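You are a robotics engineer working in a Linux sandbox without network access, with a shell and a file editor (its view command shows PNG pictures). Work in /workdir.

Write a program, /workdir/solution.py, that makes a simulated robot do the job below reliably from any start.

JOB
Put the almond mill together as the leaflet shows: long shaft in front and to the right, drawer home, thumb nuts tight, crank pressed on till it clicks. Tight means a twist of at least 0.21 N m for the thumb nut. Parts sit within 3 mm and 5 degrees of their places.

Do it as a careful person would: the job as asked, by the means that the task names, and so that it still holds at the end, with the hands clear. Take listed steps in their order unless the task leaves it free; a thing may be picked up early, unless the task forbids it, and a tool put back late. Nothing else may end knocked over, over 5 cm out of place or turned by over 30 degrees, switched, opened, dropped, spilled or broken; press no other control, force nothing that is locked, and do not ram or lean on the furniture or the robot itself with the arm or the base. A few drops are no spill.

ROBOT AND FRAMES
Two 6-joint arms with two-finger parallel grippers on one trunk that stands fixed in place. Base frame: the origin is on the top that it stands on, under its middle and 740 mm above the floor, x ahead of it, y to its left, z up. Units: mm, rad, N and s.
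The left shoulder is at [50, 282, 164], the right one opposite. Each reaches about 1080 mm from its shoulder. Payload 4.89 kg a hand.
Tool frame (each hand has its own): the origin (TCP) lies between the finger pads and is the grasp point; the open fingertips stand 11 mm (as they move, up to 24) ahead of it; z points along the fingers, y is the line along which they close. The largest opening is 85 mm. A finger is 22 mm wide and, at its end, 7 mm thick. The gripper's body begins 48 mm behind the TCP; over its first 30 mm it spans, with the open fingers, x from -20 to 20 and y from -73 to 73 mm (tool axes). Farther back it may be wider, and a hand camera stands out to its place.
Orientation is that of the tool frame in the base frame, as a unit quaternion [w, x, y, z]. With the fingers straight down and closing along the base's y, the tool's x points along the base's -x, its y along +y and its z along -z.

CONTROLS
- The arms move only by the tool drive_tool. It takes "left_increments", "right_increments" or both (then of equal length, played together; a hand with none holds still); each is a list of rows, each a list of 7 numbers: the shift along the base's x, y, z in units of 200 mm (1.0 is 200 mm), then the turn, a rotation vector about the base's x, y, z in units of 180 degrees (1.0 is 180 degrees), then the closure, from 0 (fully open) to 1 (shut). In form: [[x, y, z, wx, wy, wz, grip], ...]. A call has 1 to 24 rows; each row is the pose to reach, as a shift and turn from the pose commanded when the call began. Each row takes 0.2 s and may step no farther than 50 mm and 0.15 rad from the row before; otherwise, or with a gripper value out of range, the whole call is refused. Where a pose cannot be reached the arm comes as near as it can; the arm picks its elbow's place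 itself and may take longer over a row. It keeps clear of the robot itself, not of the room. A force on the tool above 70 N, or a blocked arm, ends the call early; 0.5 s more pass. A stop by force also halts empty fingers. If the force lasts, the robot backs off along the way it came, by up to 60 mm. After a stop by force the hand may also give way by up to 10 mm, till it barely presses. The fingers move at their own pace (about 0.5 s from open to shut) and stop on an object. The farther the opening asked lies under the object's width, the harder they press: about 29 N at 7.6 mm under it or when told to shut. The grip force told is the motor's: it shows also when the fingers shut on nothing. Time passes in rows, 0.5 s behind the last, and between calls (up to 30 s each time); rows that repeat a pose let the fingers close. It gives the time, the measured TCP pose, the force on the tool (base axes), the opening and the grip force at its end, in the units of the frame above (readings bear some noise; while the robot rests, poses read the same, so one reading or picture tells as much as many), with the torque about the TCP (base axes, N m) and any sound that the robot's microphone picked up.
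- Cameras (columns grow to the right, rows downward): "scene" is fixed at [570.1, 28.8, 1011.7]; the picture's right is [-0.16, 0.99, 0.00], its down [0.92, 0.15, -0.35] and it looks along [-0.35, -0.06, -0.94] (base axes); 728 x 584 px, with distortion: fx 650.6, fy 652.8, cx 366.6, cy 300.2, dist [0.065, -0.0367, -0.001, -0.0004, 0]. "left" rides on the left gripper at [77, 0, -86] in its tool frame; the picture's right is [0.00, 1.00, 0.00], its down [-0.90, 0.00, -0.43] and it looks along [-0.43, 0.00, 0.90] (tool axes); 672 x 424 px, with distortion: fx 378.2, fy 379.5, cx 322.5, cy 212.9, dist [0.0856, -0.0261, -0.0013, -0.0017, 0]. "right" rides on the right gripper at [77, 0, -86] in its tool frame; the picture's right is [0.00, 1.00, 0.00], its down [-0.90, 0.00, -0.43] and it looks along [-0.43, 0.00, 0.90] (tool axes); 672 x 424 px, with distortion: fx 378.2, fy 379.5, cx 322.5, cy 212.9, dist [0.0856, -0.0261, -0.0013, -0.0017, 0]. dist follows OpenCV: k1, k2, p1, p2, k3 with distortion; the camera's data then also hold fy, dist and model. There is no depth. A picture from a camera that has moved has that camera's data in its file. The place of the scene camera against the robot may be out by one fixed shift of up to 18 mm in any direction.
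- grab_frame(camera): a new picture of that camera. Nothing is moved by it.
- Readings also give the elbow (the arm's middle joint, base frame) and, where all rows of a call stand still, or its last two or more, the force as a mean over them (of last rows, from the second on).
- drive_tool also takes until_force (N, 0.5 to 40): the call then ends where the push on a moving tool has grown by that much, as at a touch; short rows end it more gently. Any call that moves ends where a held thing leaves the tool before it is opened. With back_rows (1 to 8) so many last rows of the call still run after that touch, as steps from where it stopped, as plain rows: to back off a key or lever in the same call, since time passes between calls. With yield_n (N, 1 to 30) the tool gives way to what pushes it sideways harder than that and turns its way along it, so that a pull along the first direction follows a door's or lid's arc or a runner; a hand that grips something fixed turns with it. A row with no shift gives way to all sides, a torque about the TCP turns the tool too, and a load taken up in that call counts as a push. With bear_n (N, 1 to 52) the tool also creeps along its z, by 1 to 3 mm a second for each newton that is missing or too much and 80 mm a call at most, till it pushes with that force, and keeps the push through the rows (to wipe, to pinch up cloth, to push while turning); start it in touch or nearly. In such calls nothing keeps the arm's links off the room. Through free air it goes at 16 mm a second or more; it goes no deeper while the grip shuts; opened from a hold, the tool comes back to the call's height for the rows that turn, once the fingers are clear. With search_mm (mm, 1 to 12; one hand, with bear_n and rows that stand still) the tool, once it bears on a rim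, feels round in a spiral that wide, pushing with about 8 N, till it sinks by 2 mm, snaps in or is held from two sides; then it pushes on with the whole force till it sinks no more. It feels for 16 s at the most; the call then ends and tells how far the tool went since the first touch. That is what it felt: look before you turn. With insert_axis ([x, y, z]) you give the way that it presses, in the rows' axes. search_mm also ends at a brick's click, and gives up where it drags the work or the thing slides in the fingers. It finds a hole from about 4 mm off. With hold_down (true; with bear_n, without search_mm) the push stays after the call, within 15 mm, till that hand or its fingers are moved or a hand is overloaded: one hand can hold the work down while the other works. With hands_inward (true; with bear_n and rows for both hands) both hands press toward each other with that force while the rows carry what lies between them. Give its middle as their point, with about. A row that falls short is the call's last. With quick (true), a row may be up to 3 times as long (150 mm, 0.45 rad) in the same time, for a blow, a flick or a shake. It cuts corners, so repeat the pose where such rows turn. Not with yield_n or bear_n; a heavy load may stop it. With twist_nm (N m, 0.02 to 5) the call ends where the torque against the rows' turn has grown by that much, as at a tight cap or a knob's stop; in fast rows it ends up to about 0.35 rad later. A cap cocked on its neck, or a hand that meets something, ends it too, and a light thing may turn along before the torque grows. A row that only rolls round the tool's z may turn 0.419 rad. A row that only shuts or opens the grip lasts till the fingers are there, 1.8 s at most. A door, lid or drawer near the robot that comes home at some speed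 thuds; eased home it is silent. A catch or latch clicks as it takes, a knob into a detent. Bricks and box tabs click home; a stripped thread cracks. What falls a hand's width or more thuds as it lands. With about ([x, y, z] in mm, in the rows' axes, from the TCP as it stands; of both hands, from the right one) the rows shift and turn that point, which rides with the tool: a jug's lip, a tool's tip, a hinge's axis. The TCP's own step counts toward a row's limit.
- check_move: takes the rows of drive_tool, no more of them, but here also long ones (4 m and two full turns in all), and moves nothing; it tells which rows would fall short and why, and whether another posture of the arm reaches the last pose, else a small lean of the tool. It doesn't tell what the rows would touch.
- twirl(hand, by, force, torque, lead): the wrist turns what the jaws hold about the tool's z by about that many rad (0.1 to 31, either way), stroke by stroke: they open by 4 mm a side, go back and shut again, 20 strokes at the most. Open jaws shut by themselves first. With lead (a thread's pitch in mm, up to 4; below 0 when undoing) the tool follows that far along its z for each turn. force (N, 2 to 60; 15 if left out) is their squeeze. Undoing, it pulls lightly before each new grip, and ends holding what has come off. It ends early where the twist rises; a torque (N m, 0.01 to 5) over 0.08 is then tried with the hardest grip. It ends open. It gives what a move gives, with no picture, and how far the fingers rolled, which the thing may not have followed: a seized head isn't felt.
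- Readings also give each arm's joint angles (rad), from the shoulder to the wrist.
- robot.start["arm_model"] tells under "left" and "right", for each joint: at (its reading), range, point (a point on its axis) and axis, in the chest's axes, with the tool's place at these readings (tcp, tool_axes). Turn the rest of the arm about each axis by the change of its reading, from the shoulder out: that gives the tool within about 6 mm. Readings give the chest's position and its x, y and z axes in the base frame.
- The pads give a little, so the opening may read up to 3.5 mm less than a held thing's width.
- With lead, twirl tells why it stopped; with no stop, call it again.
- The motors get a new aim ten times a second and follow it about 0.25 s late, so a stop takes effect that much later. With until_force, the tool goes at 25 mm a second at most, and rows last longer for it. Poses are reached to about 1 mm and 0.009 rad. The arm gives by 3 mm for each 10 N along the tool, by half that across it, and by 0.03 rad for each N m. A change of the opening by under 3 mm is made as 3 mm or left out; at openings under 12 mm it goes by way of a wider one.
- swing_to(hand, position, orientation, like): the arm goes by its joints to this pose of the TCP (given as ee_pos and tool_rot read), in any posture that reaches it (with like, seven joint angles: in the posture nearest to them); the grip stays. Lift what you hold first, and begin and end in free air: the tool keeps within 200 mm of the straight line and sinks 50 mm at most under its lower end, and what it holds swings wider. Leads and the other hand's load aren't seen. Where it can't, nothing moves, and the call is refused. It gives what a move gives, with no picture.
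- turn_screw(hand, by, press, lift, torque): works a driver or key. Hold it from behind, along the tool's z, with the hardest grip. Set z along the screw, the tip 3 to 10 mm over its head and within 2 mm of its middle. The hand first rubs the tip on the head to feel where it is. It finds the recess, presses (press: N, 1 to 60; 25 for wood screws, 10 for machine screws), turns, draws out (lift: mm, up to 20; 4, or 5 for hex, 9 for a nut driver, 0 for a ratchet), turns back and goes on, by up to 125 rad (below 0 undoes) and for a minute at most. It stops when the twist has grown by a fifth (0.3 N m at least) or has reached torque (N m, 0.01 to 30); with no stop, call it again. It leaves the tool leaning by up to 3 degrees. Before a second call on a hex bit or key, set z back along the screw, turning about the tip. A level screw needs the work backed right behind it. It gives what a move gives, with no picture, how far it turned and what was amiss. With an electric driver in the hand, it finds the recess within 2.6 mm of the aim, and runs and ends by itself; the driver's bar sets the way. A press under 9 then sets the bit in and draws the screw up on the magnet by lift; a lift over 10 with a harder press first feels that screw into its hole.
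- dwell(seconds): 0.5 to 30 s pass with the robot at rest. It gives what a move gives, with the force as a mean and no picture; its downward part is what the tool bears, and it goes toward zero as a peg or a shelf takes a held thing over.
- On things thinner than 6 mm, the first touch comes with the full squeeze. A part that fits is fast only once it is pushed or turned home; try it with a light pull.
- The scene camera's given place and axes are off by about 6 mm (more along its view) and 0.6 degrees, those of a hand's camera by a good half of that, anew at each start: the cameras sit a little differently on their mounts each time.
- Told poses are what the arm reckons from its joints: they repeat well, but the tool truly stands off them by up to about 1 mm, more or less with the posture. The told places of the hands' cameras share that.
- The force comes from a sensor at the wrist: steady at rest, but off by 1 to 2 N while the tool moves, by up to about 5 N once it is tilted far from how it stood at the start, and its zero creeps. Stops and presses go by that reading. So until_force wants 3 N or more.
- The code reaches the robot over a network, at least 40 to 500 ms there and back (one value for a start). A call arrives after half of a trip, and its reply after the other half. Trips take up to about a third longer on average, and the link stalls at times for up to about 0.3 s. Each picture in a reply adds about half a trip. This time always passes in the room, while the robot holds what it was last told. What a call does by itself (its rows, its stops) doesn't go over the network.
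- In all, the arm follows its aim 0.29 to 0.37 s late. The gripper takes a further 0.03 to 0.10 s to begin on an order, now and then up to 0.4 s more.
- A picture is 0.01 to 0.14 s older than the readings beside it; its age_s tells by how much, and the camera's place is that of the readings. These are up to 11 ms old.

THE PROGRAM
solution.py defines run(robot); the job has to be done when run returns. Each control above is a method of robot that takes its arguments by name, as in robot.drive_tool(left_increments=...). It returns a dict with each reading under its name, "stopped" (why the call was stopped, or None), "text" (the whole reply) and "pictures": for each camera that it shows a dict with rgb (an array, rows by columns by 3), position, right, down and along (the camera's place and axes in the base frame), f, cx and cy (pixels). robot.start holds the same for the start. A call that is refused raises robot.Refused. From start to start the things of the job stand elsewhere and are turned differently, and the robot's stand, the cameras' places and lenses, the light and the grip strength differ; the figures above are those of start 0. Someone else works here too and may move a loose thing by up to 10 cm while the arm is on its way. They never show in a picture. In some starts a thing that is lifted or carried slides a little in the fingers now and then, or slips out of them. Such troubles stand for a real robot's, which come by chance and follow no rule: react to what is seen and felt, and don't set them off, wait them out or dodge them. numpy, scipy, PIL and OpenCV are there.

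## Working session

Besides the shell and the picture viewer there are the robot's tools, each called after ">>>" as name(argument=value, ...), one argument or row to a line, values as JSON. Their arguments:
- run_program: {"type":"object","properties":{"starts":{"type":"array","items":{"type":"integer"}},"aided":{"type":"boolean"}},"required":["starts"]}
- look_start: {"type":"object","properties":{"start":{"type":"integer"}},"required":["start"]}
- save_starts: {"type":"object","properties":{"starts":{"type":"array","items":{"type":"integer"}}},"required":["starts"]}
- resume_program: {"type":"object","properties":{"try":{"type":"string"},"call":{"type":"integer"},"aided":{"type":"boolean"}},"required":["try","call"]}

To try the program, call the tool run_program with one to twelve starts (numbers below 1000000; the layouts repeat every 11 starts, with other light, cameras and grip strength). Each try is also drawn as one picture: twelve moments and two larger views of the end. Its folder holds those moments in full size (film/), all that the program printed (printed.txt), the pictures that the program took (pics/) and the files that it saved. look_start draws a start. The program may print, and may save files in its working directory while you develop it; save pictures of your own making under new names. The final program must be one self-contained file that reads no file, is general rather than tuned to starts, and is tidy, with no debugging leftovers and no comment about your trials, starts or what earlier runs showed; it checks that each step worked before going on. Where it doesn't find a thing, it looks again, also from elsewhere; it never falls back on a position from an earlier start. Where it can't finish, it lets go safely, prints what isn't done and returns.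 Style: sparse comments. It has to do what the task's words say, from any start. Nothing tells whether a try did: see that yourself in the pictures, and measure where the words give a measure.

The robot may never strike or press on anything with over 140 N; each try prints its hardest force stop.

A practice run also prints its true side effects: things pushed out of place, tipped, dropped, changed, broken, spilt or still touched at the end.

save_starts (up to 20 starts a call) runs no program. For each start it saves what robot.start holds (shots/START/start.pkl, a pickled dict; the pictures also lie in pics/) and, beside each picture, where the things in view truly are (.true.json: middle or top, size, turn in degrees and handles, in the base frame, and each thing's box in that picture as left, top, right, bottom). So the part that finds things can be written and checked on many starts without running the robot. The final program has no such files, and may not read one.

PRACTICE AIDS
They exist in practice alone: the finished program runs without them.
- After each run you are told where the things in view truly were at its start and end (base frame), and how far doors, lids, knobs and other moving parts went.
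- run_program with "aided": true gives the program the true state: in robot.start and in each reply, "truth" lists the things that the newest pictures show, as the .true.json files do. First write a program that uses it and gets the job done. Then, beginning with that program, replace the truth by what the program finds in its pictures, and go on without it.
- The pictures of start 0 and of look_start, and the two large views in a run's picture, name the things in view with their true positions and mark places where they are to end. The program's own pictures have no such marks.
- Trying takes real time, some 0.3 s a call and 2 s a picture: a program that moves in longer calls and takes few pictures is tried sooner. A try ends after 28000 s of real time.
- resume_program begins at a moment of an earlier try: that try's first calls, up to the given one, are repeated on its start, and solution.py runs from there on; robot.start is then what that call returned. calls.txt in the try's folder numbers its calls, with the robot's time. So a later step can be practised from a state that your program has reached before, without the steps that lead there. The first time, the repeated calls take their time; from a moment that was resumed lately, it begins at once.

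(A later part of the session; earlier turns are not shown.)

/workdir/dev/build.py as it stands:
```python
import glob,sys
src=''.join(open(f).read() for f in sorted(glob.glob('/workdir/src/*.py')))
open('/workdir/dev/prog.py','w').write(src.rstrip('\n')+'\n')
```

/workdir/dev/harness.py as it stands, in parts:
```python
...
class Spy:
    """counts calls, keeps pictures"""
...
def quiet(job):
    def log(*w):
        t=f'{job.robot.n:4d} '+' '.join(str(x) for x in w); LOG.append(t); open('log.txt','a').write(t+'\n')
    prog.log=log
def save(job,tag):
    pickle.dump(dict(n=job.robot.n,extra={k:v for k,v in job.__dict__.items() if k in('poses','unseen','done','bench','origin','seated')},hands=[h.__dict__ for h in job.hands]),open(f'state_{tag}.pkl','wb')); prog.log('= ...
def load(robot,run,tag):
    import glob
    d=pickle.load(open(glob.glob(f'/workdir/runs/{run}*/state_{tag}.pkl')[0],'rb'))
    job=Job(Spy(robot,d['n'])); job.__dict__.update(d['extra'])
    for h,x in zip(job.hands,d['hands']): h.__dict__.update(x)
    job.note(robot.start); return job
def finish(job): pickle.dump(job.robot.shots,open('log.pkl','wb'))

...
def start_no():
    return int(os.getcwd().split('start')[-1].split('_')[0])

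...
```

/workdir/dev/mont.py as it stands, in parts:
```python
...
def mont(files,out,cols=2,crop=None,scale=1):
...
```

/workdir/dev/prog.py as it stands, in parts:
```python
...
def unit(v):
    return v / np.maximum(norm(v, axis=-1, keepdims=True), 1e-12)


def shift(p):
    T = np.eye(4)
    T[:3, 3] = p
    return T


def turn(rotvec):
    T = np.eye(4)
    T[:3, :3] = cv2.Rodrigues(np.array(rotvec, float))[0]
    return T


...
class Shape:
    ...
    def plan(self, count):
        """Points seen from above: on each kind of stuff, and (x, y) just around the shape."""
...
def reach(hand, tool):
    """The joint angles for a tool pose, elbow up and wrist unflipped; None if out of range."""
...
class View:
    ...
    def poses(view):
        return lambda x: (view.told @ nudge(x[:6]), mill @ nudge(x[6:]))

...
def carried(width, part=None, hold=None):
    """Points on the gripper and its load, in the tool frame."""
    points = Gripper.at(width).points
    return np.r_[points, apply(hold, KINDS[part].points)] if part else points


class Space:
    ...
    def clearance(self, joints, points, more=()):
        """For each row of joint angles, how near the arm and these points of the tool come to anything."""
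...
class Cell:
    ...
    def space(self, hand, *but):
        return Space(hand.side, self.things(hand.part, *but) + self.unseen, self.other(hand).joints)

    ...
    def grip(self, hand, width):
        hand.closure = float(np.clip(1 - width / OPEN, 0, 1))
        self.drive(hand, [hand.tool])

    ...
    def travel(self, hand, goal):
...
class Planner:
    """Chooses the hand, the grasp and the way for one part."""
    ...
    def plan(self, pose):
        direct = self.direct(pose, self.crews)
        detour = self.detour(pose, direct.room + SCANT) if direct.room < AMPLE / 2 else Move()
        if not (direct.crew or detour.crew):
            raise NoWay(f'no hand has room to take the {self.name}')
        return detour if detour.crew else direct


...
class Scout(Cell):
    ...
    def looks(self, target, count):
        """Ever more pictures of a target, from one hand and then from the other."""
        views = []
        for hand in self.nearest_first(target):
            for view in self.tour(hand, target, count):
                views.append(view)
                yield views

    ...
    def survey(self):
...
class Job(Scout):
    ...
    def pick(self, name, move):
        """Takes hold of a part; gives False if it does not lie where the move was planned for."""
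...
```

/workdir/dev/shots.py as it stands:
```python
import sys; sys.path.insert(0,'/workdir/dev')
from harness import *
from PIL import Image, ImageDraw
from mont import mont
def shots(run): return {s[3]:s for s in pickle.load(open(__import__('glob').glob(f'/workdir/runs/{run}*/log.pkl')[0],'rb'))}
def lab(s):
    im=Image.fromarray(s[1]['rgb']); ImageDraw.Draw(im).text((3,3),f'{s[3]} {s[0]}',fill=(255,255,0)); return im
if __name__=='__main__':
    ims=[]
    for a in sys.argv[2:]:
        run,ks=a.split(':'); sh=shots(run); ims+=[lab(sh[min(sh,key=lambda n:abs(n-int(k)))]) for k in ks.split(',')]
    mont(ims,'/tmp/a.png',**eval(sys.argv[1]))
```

```bash
cd /workdir; cat dev/data.py dev/mont.py dev/plan_all.py; cat runs/026_start25*/printed.txt | tail -20
```

```text
import sys; sys.path.insert(0,'/workdir/dev')
import json,pickle,glob,numpy as np
from prog import *
def truth(layout):
    T={}; nuts=[]
    rows={}
    for s in range(layout%11,20,11):
        for t in json.load(open(f'/workdir/shots/{s}/pics/000_scene.true.json'))['things']:
            if t['name']=='thumb nut':
                if t['centre'] not in nuts: nuts.append(t['centre'])
            else: rows[t['name']]=(t['centre'][0],t['centre'][1],t['yaw'])
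    L=layout%11
    extra={0:{'roller rest':(71,227,62),'leaflet':(-166,-61,88)},1:{'roller rest':(237,-138,-102)},3:{'roller rest':(103,225,80)},5:{'mill crank':(78,-304,8)},6:{'roller rest':(229,-191,-94)},9:{'roller rest':(269,-234,-98)}}
    rows.update(extra.get(L,{}))
    def at(n,dyaw=0,off=(0,0),z=0,yaw=None):
        x,y,a=rows[n]; return shift((x,y,z))@turn(np.radians((a if yaw is None else yaw)+dyaw)*Z)@shift((*off,0))
    ry=rows['roller rest'][2]
    T={'drawer':at('flour drawer',0,(0,10)),'long roller':at('long shaft roller',0,(-23,0),30,ry),'short roller':at('short shaft roller',0,(0,0),30,ry),'roller rest':at('roller rest'),
       'hopper':at('mill hopper'),'lid':at('hopper lid'),'crank':at('mill crank',-90,(-29.7,-30),9),'nut 1':shift((*nuts[0][:2],0)),'nut 2':shift((*nuts[1][:2],0))}
    if 'leaflet' in rows: T['leaflet']=at('leaflet')
    return T
def tool_of(r,h):
    w,x,y,z=r[h+'_tool_rot']; T=shift(r[h+'_ee_pos']); T[:3,:3]=Rotation.from_quat([x,y,z,w]).as_matrix(); return T
def blockers(r):
    out=list(POST)
    for h in INWARD:
        ch,_=links(h,np.delete(r[h+'_joint angles'],2))
        out+=[(Shape([Rod('robot',a[0]-.7*rad*unit(b[0]-a[0])*(i>1),b[0]+.7*rad*unit(b[0]-a[0])*(0<i<8),rad-2) for i,(a,b,rad) in enumerate(ch)]),np.eye(4)),(Gripper.at(r[h+"_gripper_width"]).fingers,tool_of(r,h))]
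    return out
def err(k,A,B):
    d=norm((apply(A,k.shape.middle)-apply(B,k.shape.middle))[:2]); a=rotvec(inv(A)@B)[2]
    a=0 if k.period==0 else (a+k.period/2)%k.period-k.period/2
    return d,np.degrees(a)
from PIL import Image
def overlay(v,items,scale=2,crop=None):
    im=cv2.resize(v.rgb,None,fx=scale,fy=scale,interpolation=cv2.INTER_CUBIC)
    for i,(S,T) in enumerate(items):
        m=v.match(S,v.camera,T,[b for b in v.blockers+items[:i]+items[i+1:] if b[0] is not S],2)
        if m:
            for u in v.project(apply(T,m[0])): cv2.circle(im,(int((u[0]+.5)*scale*16-8),int((u[1]+.5)*scale*16-8)),12,(0,255,0),-1,cv2.LINE_AA,4)
    im=Image.fromarray(im); return im.crop([c*scale for c in crop]) if crop else im
import sys,glob,os
from PIL import Image, ImageDraw
def mont(files,out,cols=2,crop=None,scale=1):
    ims=[Image.open(f).convert('RGB') if isinstance(f,str) else f for f in files]
    if crop: ims=[i.crop(crop) for i in ims]
    if scale!=1: ims=[i.resize((int(i.width*scale),int(i.height*scale)),Image.LANCZOS) for i in ims]
    w=max(i.width for i in ims); h=max(i.height for i in ims)
    W=Image.new('RGB',(w*cols,h*((len(ims)+cols-1)//cols)))
    for k,(i,f) in enumerate(zip(ims,files)):
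        if isinstance(f,str): ImageDraw.Draw(i).text((3,3),os.path.basename(f),fill=(255,255,0))
        W.paste(i,((k%cols)*w,(k//cols)*h))
    W.save(out)
if __name__=='__main__':
    run=sys.argv[1]; fs=sorted(f for f in glob.glob(f'/workdir/runs/{run}*/pics/*.png') if not os.path.basename(f).startswith('000'))
    idx=eval(sys.argv[2]); kw=eval(sys.argv[3]) if len(sys.argv)>3 else {}
    mont([fs[i] for i in idx],kw.pop('out','/tmp/a.png'),**kw); print(len(fs))
import sys; sys.path.insert(0,'/workdir/dev')
from mock import *
import prog,time
hands=[Hand(s) for s in INWARD]
def desc(m):
    return f"{m.crew.hand.side[0]}{m.crew.cost and PARKS.index(tuple(int(abs(v)) for v in m.crew.park[:3,3]))} r{m.room:.1f} t{np.degrees(lean(m.grasp.tool)):.0f}"+(f" s{np.degrees(lean(m.seat@m.grasp.tool)):.0f}" if m.seat is not None else f" ->{m.spot[:2,3].round()}")
for s in eval(sys.argv[1]):
    W=world(s); mill=W['mill']; out=[]
    P=np.array([W[n][:2,3] for n in STEPS]); bench=np.c_[P.min(0)+35,P.max(0)-25]
    for name,step in STEPS.items():
        t=time.time(); o=name[:2]+' '
        for k in range(3):
            try: m=Planner(name,W,hands,bench,set()).plan(W[name])
            except NoWay: o+='NONE'; break
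            o+=desc(m)+' '
            if m.seat is not None: break
            W[name]=m.spot
        out.append(o+'%.0fs'%(time.time()-t))
        W[name]=mill@step.home
        if name=='crank': W[name]=W[name]@turn(-PI/2*X)
    print(s,' | '.join(out),flush=True)
Trying again: the first nut slipped out of the hand.
Trying again: the first nut slipped out of the hand.
Trying again: the first nut is not where it was.
Trying again: the fingers missed the first nut.
Trying again: the fingers missed the first nut.
Trying again: the fingers missed the first nut.
Trying again: the first nut is not where it was.
Trying again: the fingers missed the first nut.
Stopped: the first nut could not be put in.
Not done: first nut, second nut, crank, lid.
```

```bash
cd /workdir; cat > dev/exp_drop.py <<'EOF'
from harness import *
def drops(robot,names,over_mill=False):
    spy=Spy(robot); job=Job(spy); quiet(job); rec=[]
    rng=np.random.default_rng(start_no())
    try:
        job.survey(); save(job,'survey')
        for name in names:
            try:
                for _ in range(3):
                    move=Planner(name,job.poses,job.hands,job.bench,job.barred).plan(job.poses[name])
                    if job.pick(name,move): break
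                hand=move.crew.hand
                for k in range(60):
                    tool=shift((rng.normal(0,25),rng.normal(0,25),rng.uniform(50,150)))@hand.tool@turn(unit(rng.normal(size=3)*(1,1,.3))*rng.uniform(.5,1.5)*(.35 if 'roller' in name else 1))
                    q=reach(hand.side,tool)
                    if q is None or job.space(hand).clearance(q,carried(85,hand.part,hand.hold))[0]<15: continue
                    try: job.travel(hand,tool); break
                    except NoWay: continue
                hand.part=None; job.grip(hand,85)
            except Failed as e: prog.log('FAILED',e); hand=move.crew.hand; hand.part=None; job.grip(hand,85)
            n0=spy.n; last=job.poses[name].copy(); job.poses[name][:3,:3]=np.eye(3); job.poses[name][2,3]=0
            target=last[:3,3]*(1,1,0)+20*Z
            for views in job.looks(target,4):
                if len(views)==4: break
            r=spy.dwell(seconds=.5); tr=spy.grab_frame(camera='scene').get('truth')
            rec.append(dict(name=name,last=last,calls=[s[3] for s in spy.shots if s[3]>n0],truth=tr))
            prog.log('dropped',name,last[:3,3],rec[-1]['calls'])
    finally:
        pickle.dump(rec,open('drops.pkl','wb')); finish(job)
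EOF
cat > solution.py <<'EOF'
import sys; sys.path.insert(0,'/workdir/dev')
from exp_drop import *
def run(robot):
    drops(robot,['first nut','second nut','crank','lid','hopper','drawer','long roller','short roller'])
EOF
python3 dev/build.py
```

```text
(no output)
```

>>> run_program(
  starts=[1,2,3,4,5],
  aided=true,
)

```text
start 1: the program crashed; ended at 89 s after 34 calls; force stops 0; side effects: none; picture: runs/027_start1/film.png
truly, at the start (base frame, mm): flour drawer middle [88.0, 171.0, 21.0], turned -90.0 degrees; short shaft roller middle [278.0, -147.0, 30.0], turned -10.0 degrees; long shaft roller middle [191.0, -152.0, 30.0], turned 4.0 degrees; mill hopper middle [290.0, 158.0, 28.0], turned -155.0 degrees; thumb nut middle [-2.0, -77.0, 9.0], turned -88.0 degrees; thumb nut middle [47.0, -84.0, 9.0], turned -101.0 degrees; mill crank middle [62.0, -278.0, 9.0], turned -21.0 degrees; leaflet middle [499.0, 94.0, 133.0], turned -91.0 degrees
truly, at the end (base frame, mm): flour drawer middle [88.0, 171.0, 21.0], turned -90.0 degrees; short shaft roller middle [278.0, -147.0, 30.0], turned -10.0 degrees; long shaft roller middle [191.0, -152.0, 30.0], turned 4.0 degrees; mill hopper middle [290.0, 158.0, 28.0], turned -155.0 degrees; thumb nut middle [-2.0, -77.0, 9.0], turned -88.0 degrees; thumb nut middle [47.0, -84.0, 9.0], turned -101.0 degrees; mill crank middle [62.0, -278.0, 9.0], turned -21.0 degrees; roller rest middle [237.0, -138.0, 7.0], turned -102.0 degrees; leaflet middle [499.0, 94.0, 133.0], turned -91.0 degrees; gun barrel middle [280.0, -580.0, 45.0], turned -90.0 degrees; round nozzle middle [175.0, -524.0, 22.0], turned -90.0 degrees; nozzle block middle [175.0, -560.0, 11.0], turned -90.0 degrees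; star nozzle middle [175.0, -596.0, 22.0], turned -90.0 degrees
Traceback (most recent call last):
  File "solution.py", line 4, in run
    drops(robot,['first nut','second nut','crank','lid','hopper','drawer','long roller','short roller'])
    ~~~~~^^^^^^^^^^^^^^^^^^^^^^^^^^^^^^^^^^^^^^^^^^^^^^^^^^^^^^^^^^^^^^^^^^^^^^^^^^^^^^^^^^^^^^^^^^^^^^^
  File "/workdir/dev/exp_drop.py", line 6, in drops
    job.survey(); save(job,'survey')
    ~~~~~~~~~~^^
  File "/workdir/dev/prog.py", line 1271, in survey
    self.tell_rollers()
    ~~~~~~~~~~~~~~~~~^^
  File "/workdir/dev/prog.py", line 1310, in tell_rollers
    raise Failed('the long shaft could not be told')
prog.Failed: the long shaft could not be told

start 2: the program ran to its end; ended at 482 s after 204 calls; force stops 0; side effects: am drive was dropped, not set down; am crank was dropped, not set down; am nut2 was dropped, not set down; am nut1 was dropped, not set down; am idler was dropped, not set down; am hopper was dropped, not set down; picture: runs/027_start2/film.png
truly, at the start (base frame, mm): flour drawer middle [34.0, 133.0, 21.0], turned -97.0 degrees; short shaft roller middle [322.0, -226.0, 30.0], turned 6.0 degrees; long shaft roller middle [241.0, -257.0, 30.0], turned 21.0 degrees; mill hopper middle [288.0, 217.0, 28.0], turned -125.0 degrees; thumb nut middle [173.0, -90.0, 9.0], turned -73.0 degrees; thumb nut middle [3.0, -131.0, 9.0], turned -32.0 degrees; mill crank middle [60.0, -288.0, 9.0], turned -28.0 degrees; leaflet middle [502.0, 28.0, 133.0], turned -85.0 degrees
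truly, at the end (base frame, mm): flour drawer middle [52.0, 197.0, 21.0], turned -103.0 degrees; short shaft roller middle [421.0, -173.0, 22.0], turned -172.0 degrees; long shaft roller middle [233.0, -357.0, 22.0], turned 16.0 degrees; mill hopper middle [284.0, 226.0, 28.0], turned -121.0 degrees; hopper lid middle [140.0, 268.0, 17.0], turned 162.0 degrees; thumb nut middle [127.0, -128.0, 11.0], turned 41.0 degrees; thumb nut middle [41.0, -158.0, 9.0], turned 129.0 degrees; mill crank middle [58.0, -243.0, 9.0], turned -88.0 degrees; leaflet middle [521.0, 37.0, 133.0], turned -81.0 degrees; roller rest middle [281.0, -230.0, 7.0], turned -85.0 degrees

start 3: the program ran to its end; ended at 508 s after 208 calls; force stops 0; side effects: am drive on the floor; am nut1 was dropped, not set down; am hopper was dropped, not set down; am idler was dropped, not set down; picture: runs/027_start3/film.png
truly, at the start (base frame, mm): flour drawer middle [315.0, -81.0, 21.0], turned 80.0 degrees; short shaft roller middle [61.0, 232.0, 30.0], turned 171.0 degrees; long shaft roller middle [148.0, 241.0, 30.0], turned -174.0 degrees; mill hopper middle [41.0, -168.0, 28.0], turned 104.0 degrees; hopper lid middle [243.0, -233.0, 17.0], turned -13.0 degrees; thumb nut middle [187.0, -78.0, 9.0], turned 29.0 degrees; thumb nut middle [300.0, 84.0, 9.0], turned -28.0 degrees; mill crank middle [316.0, 263.0, 9.0], turned 167.0 degrees
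truly, at the end (base frame, mm): flour drawer middle [324.0, -108.0, 21.0], turned 39.0 degrees; short shaft roller middle [27.0, 115.0, 22.0], turned 159.0 degrees; mill hopper middle [85.0, -169.0, 28.0], turned 129.0 degrees; hopper lid middle [257.0, -223.0, 17.0], turned -28.0 degrees; thumb nut middle [230.0, -103.0, 9.0], turned 95.0 degrees; thumb nut middle [364.0, 78.0, 11.0], turned -32.0 degrees; mill crank middle [284.0, 199.0, 9.0], turned -159.0 degrees; roller rest middle [103.0, 225.0, 7.0], turned 80.0 degrees; leaflet middle [-165.0, 0.0, 133.0], turned 89.0 degrees

start 4: the program ran to its end; ended at 520 s after 203 calls; force stops 0; side effects: am nut2 on the floor; am drawer was dropped, not set down; am crank was dropped, not set down; am nut2 was dropped, not set down; am drive was dropped, not set down; picture: runs/027_start4/film.png
truly, at the start (base frame, mm): flour drawer middle [45.0, 130.0, 21.0], turned -60.0 degrees; short shaft roller middle [250.0, -199.0, 30.0], turned 2.0 degrees; long shaft roller middle [166.0, -224.0, 30.0], turned 17.0 degrees; mill hopper middle [226.0, 232.0, 28.0], turned -116.0 degrees; hopper lid middle [23.0, 293.0, 17.0], turned -127.0 degrees; thumb nut middle [91.0, -115.0, 9.0], turned -64.0 degrees; thumb nut middle [37.0, -125.0, 9.0], turned -57.0 degrees; mill crank middle [19.0, -271.0, 9.0], turned -30.0 degrees; leaflet middle [440.0, 22.0, 133.0], turned -96.0 degrees; roller rest middle [208.0, -200.0, 7.0], turned -89.0 degrees
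truly, at the end (base frame, mm): flour drawer middle [84.0, 161.0, 21.0], turned -45.0 degrees; short shaft roller middle [298.0, -74.0, 22.0], turned -176.0 degrees; long shaft roller middle [555.0, -554.0, 22.0], turned 150.0 degrees; mill hopper middle [281.0, 286.0, 28.0], turned -107.0 degrees; hopper lid middle [23.0, 293.0, 17.0], turned -126.0 degrees; thumb nut middle [76.0, -225.0, 9.0], turned -46.0 degrees; mill crank middle [120.0, -312.0, 9.0], turned 137.0 degrees; leaflet middle [440.0, 22.0, 133.0], turned -96.0 degrees; roller rest middle [208.0, -200.0, 7.0], turned -89.0 degrees

start 5: the program ran to its end; ended at 418 s after 199 calls; force stops 0; side effects: am nut2 on the floor; am crank on the floor; am nut2 was dropped, not set down; am drive was dropped, not set down; am nut1 was dropped, not set down; am crank was dropped, not set down; picture: runs/027_start5/film.png
truly, at the start (base frame, mm): flour drawer middle [239.0, 114.0, 21.0], turned -14.0 degrees; short shaft roller middle [309.0, -210.0, 30.0], turned 5.0 degrees; long shaft roller middle [226.0, -238.0, 30.0], turned 19.0 degrees; mill hopper middle [261.0, 325.0, 28.0], turned 65.0 degrees; hopper lid middle [17.0, 255.0, 17.0], turned -5.0 degrees; thumb nut middle [128.0, -162.0, 9.0], turned -61.0 degrees; thumb nut middle [14.0, -177.0, 9.0], turned -88.0 degrees; leaflet middle [507.0, -31.0, 133.0], turned -88.0 degrees
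truly, at the end (base frame, mm): flour drawer middle [254.0, 231.0, 21.0], turned -1.0 degrees; short shaft roller middle [381.0, -59.0, 22.0], turned -177.0 degrees; long shaft roller middle [279.0, -261.0, 30.0], turned -171.0 degrees; mill hopper middle [199.0, 355.0, 28.0], turned 63.0 degrees; hopper lid middle [-11.0, 251.0, 17.0], turned -7.0 degrees; thumb nut middle [58.0, -4.0, 11.0], turned -106.0 degrees; mill crank middle [-297.0, -156.0, -731.0], turned 39.0 degrees; roller rest middle [269.0, -212.0, 7.0], turned -86.0 degrees; leaflet middle [512.0, -31.0, 133.0], turned -88.0 degrees; round nozzle middle [175.0, -574.0, 22.0], turned -90.0 degrees; nozzle block middle [175.0, -610.0, 11.0], turned -90.0 degrees
```

```bash
cd /workdir; cut -c1-170 runs/027_start1/log.txt; python3 dev/shots.py "dict(cols=2,scale=1)" 027_start1:28,30,32,34
```

```text
   8 mill [215.78  10.73   0.  ] 0.5188590091765648
  17 mount left [-1.54 -3.35 -1.55] mill [213.31  10.23   0.01]
  25 mount right [-1.77 -2.28  2.36] mill [214.91   9.47  -0.01]
  25 search drawer (array([ 94.93, 170.79,   0.  ]), -90) 0.43 0.74
  25 search short roller (array([ 276.61, -147.66,   30.  ]), 78) 0.63 0.74
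  25 search long roller (array([ 194.29, -130.71,   30.  ]), 78) 0.52 0.72
  25 search hopper (array([287.73, 157.92,  -0.  ]), 25) 0.76 0.85
  25 search lid (array([212.89, 338.51,  -0.  ]), 58) 0.68 0.69
  25 search roller rest (array([ 235.54, -139.52,    0.  ]), 78) 0.4 0.95
  25 search crank (array([  41.71, -240.2 ,    9.  ]), -111) 0.71 0.81
  25 search first nut (array([ 43.49, -84.21,   0.  ]), 0) 0.84 0.71
  25 search second nut (array([ -4.85, -76.68,  -0.  ]), 0) 0.65 0.59
  27 long ends [0.31 0.53 0.02 0.  ]
  29 long ends [0.32 0.42 0.02 0.  ]
  32 long ends [0.4  0.42 0.04 0.  ]
  34 long ends [0.29 0.44 0.03 0.  ]
```

View /tmp/a.png

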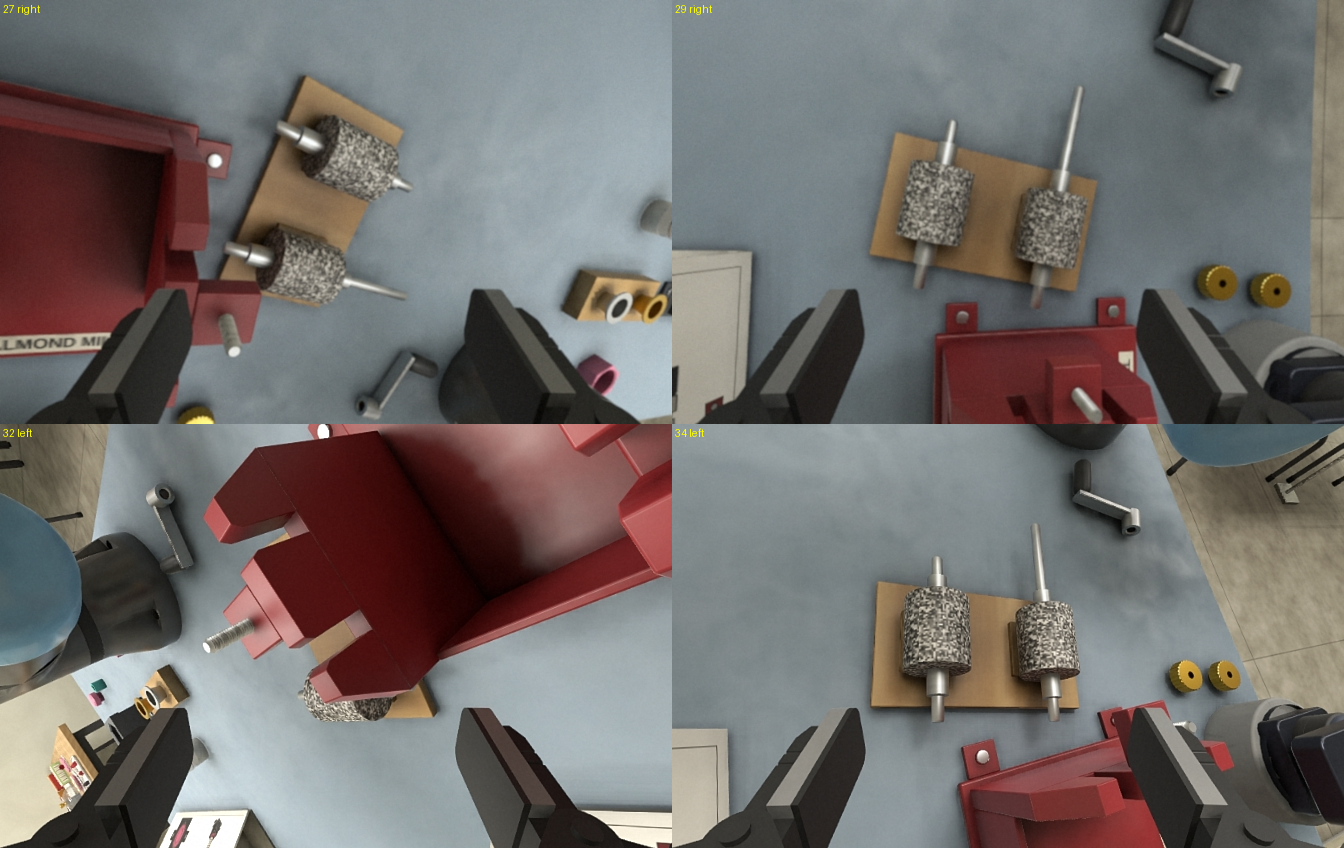

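```bash
cd /workdir; cat > /tmp/t1.py <<'EOF'
import sys; sys.path.insert(0,'/workdir/dev')
from shots import *
ims=[]
for s in (2,3,4,5):
    run=f'027_start{s}'; sh=shots(run); rec=pickle.load(open(f'/workdir/runs/{run}/drops.pkl','rb'))
    for r in rec:
        print(s,r['name'],r['last'][:3,3].round(),r['calls'])
        im=lab(sh[r['calls'][0]]); ImageDraw.Draw(im).text((200,90),f"{s} {r['name']}",fill=(255,255,0)); ims.append(im.crop((130,60,540,380)))
print(rec[0]['truth'])
mont(ims,'/tmp/a.png',cols=8,scale=0.55)
EOF
OMP_NUM_THREADS=1 python3 /tmp/t1.py | cut -c1-900; grep -h FAILED runs/027*/log.txt
```

```text
2 first nut [  24. -132.  160.] [42, 44, 46, 49, 51]
2 second nut [ 136. -121.  144.] [64, 66, 68, 70, 72]
2 crank [  82. -251.  132.] [84, 86, 89, 91, 93]
2 lid [132. 286. 114.] [106, 108, 111, 113, 115]
2 hopper [278. 229. 154.] [127, 129, 132, 134, 136]
2 drawer [ 61. 191.  91.] [149, 151, 153, 156, 158]
2 long roller [ 257. -240.  145.] [173, 175, 177, 180, 182]
2 short roller [ 353. -208.  156.] [195, 197, 200, 202, 204]
3 first nut [ 221. -120.  164.] [40, 42, 45, 48, 50]
3 second nut [301.  81.  -0.] [63, 65, 67, 69, 71]
3 crank [302. 222.  96.] [83, 85, 88, 91, 93]
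3 lid [ 259. -225.  116.] [107, 109, 112, 114, 116]
3 hopper [  94. -171.  176.] [128, 131, 134, 136, 138]
3 drawer [ 274. -117.  109.] [150, 152, 155, 158, 160]
3 long roller [149. 253. 116.] [174, 176, 179, 183, 185]
3 short roller [ 32. 178. 181.] [197, 199, 202, 206, 208]
4 first nut [-28. -81. 188.] [41, 43, 45, 48, 50]
4 second nut [ 105. -190.  132.] [63, 65, 67, 69, 71]
4 crank [  15. -234.  168.] [83, 85, 88, 90, 92]
4 lid [ 23. 298.  19.] [104, 106, 108, 110, 112]
4 hopper [287. 276. 125.] [125, 127, 130, 133, 135]
4 drawer [101. 165. 133.] [148, 150, 153, 155, 157]
4 long roller [ 153. -222.  151.] [172, 174, 176, 179, 181]
4 short roller [ 248. -157.  120.] [194, 196, 199, 201, 203]
5 first nut [ 108. -177.  200.] [39, 41, 44, 47, 49]
5 second nut [ -39. -171.  150.] [61, 63, 65, 67, 69]
5 crank [  11. -245.  168.] [82, 84, 86, 88, 90]
5 lid [-12. 245. 106.] [103, 105, 107, 109, 111]
5 hopper [215. 344. 110.] [123, 125, 128, 130, 132]
5 drawer [200. 186. 155.] [145, 147, 150, 153, 155]
5 long roller [ 255. -202.  157.] [170, 172, 174, 176, 178]
5 short roller [ 279. -187.  117.] [190, 192, 194, 197, 199]
[{'name': 'flour drawer', 'centre': [239.0, 114.0, 21.0], 'size': [82.0, 124.0, 42.0], 'yaw': -14.0, 'tilt': 0, 'foot_top_z': [0.0, 42.0]}, {'name': 'short shaft roller', 'centre': [309.0, -210.0, 30.0], 'size': [44.0, 44.0, 116.0], 'yaw': 5.0, 'tilt': 90, 'foot_top_z': [8.0, 52.0]}, {'name': 'long shaft roller', 'centre': [226.0, -238.0, 30.0], 'size': [44.0, 44.0, 162.0], 'yaw': 19.0, 'tilt': 90, 'foot_top_z': [8.0, 52.0]}, {'name': 'mill hopper', 'centre': [261.0, 325.0, 28.0], 'size': [162.0, 90.0, 56.0], 'yaw': 65.0, 'tilt': 0, 'foot_top_z': [0.0, 56.0]}, {'name': 'hopper lid', 'centre': [17.0, 255.0, 17.0], 'size': [60.0, 94.0, 34.0], 'yaw': -5.0, 'tilt':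 0, 'foot_top_z': [0.0, 34.0]}, {'name': 'thumb nut', 'centre': [57.0, -3.0, 13.0], 'size': [28.0, 28.0, 17.0], 'yaw': -94.0, 'tilt': 57, 'foot_top_z': [-8.0, 34.0]}, {'name': 'thumb nut', 'centre': [14.0, -177.0, 9.0], 'size': [28
  60 FAILED the fingers missed the second nut
```

View /tmp/a.png

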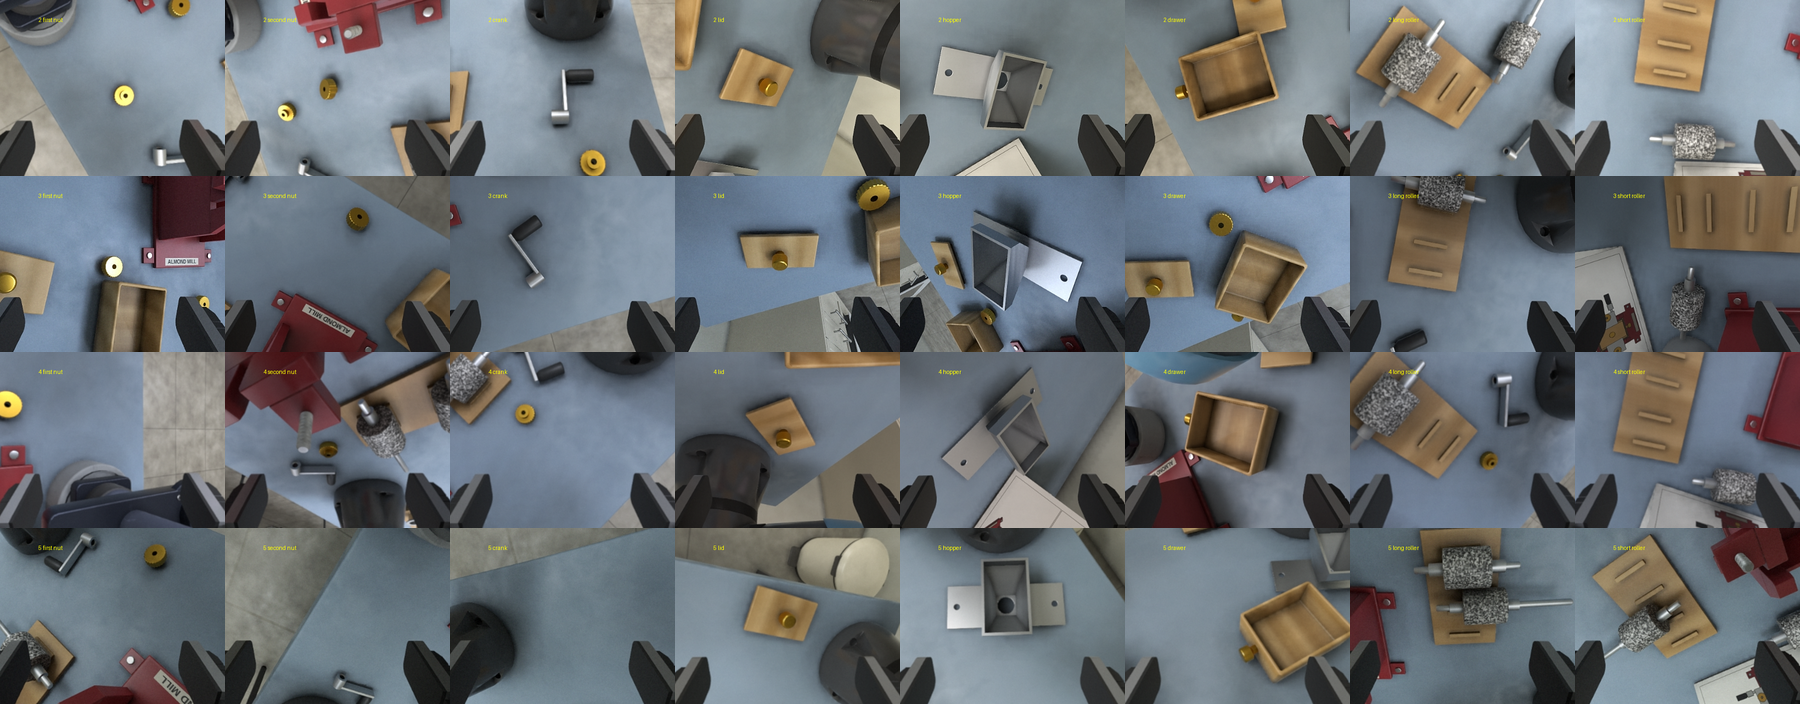

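```bash
cd /workdir; cut -c1-190 runs/027_start3/log.txt | head -32; sed -n 50,64p runs/027_start3/calls.txt | cut -c1-150; python3 dev/shots.py "dict(cols=2,scale=1)" 027_start3:55,59
```

```text
   8 mill [135.22  37.7   -0.  ] 0.6087767824619232
  17 mount left [ 1.25 -1.82  0.76] mill [135.62  38.98   0.02]
  24 mount right [ 2.91 -0.56  3.58] mill [134.82  39.69   0.03]
  24 search drawer (array([306.5 , -79.61,  -0.  ]), 80) 0.57 0.72
  24 search short roller (array([ 62.91, 231.98,  30.  ]), 81) 0.59 0.73
  24 search long roller (array([146.06, 218.05,  30.  ]), 80) 0.56 0.68
  24 search hopper (array([  41.21, -168.65,   -0.  ]), 104) 0.72 0.7
  24 search lid (array([ 243.01, -233.79,   -0.  ]), -13) 0.72 0.9
  24 search roller rest (array([104.25, 225.19,  -0.  ]), 80) 0.43 0.75
  24 search crank (array([340.11, 226.69,   9.  ]), 78) 0.47 0.71
  24 search first nut (array([187.4 , -78.48,  -0.  ]), 0) 0.86 0.64
  24 search second nut (array([299.97,  83.77,   0.  ]), 0) 0.82 0.67
  27 long ends [0.54 0.06 0.08 0.  ]
  27 == state survey call 27 t 63.5
  31 close look first nut [-0.13  0.41 -0.56] 0.0 0.81
  35 grip 27.1 [ 0.5 -0.4  1.1] [ 0.31 -0.64  0.39] 0.0 0.74
  38   [38] extra {'heard': 'thud'}
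  50 dropped first nut [ 220.81 -119.87  163.59] [40, 42, 45, 48, 50]
  55 close look second nut [ 1.52 -2.73 -0.36] 0.0 0.64
  59 grip 0.0 [0.  0.  0.2] [-5.83 -0.55 -0.61] 0.0 0.0
  60 FAILED the fingers missed the second nut
  71 dropped second nut [301.49  81.04  -0.36] [63, 65, 67, 69, 71]
  74 close look crank [ 0.21 -0.89 -0.01] 0.3 0.73
  78 grip 5.5 [ 0.2 -0.1  0.5] [ 0.41 -0.35 -0.68] 0.0 0.59
  81   [81] extra {'heard': 'thud'}
  93 dropped crank [302.29 221.81  95.96] [83, 85, 88, 91, 93]
  98 close look lid [-0.47  0.37 -0.79] 0.0 0.75
 102 grip 19.9 [-0.1 -0.5  0.4] [-0.79  0.09 -0.01] 0.0 0.88
 105   [105] extra {'heard': 'thud'}
 116 dropped lid [ 259.1  -225.15  115.99] [107, 109, 112, 114, 116]
 119 close look hopper [-0.42  0.41  0.14] 0.1 0.83
 123 grip 55.9 [0.1 0.4 0.4] [ 0.19 -0.57  0.15] 0.1 0.76
50 121.3 s grab_frame
51 135.9 s drive_tool
52 137.8 s drive_tool
53 138.9 s drive_tool
54 142.9 s drive_tool
55 143.0 s grab_frame
56 144.0 s drive_tool
57 147.9 s drive_tool
58 149.2 s drive_tool
59 149.3 s grab_frame
60 150.5 s drive_tool
61 151.6 s drive_tool
62 156.4 s drive_tool
63 156.4 s grab_frame
64 160.5 s drive_tool
```

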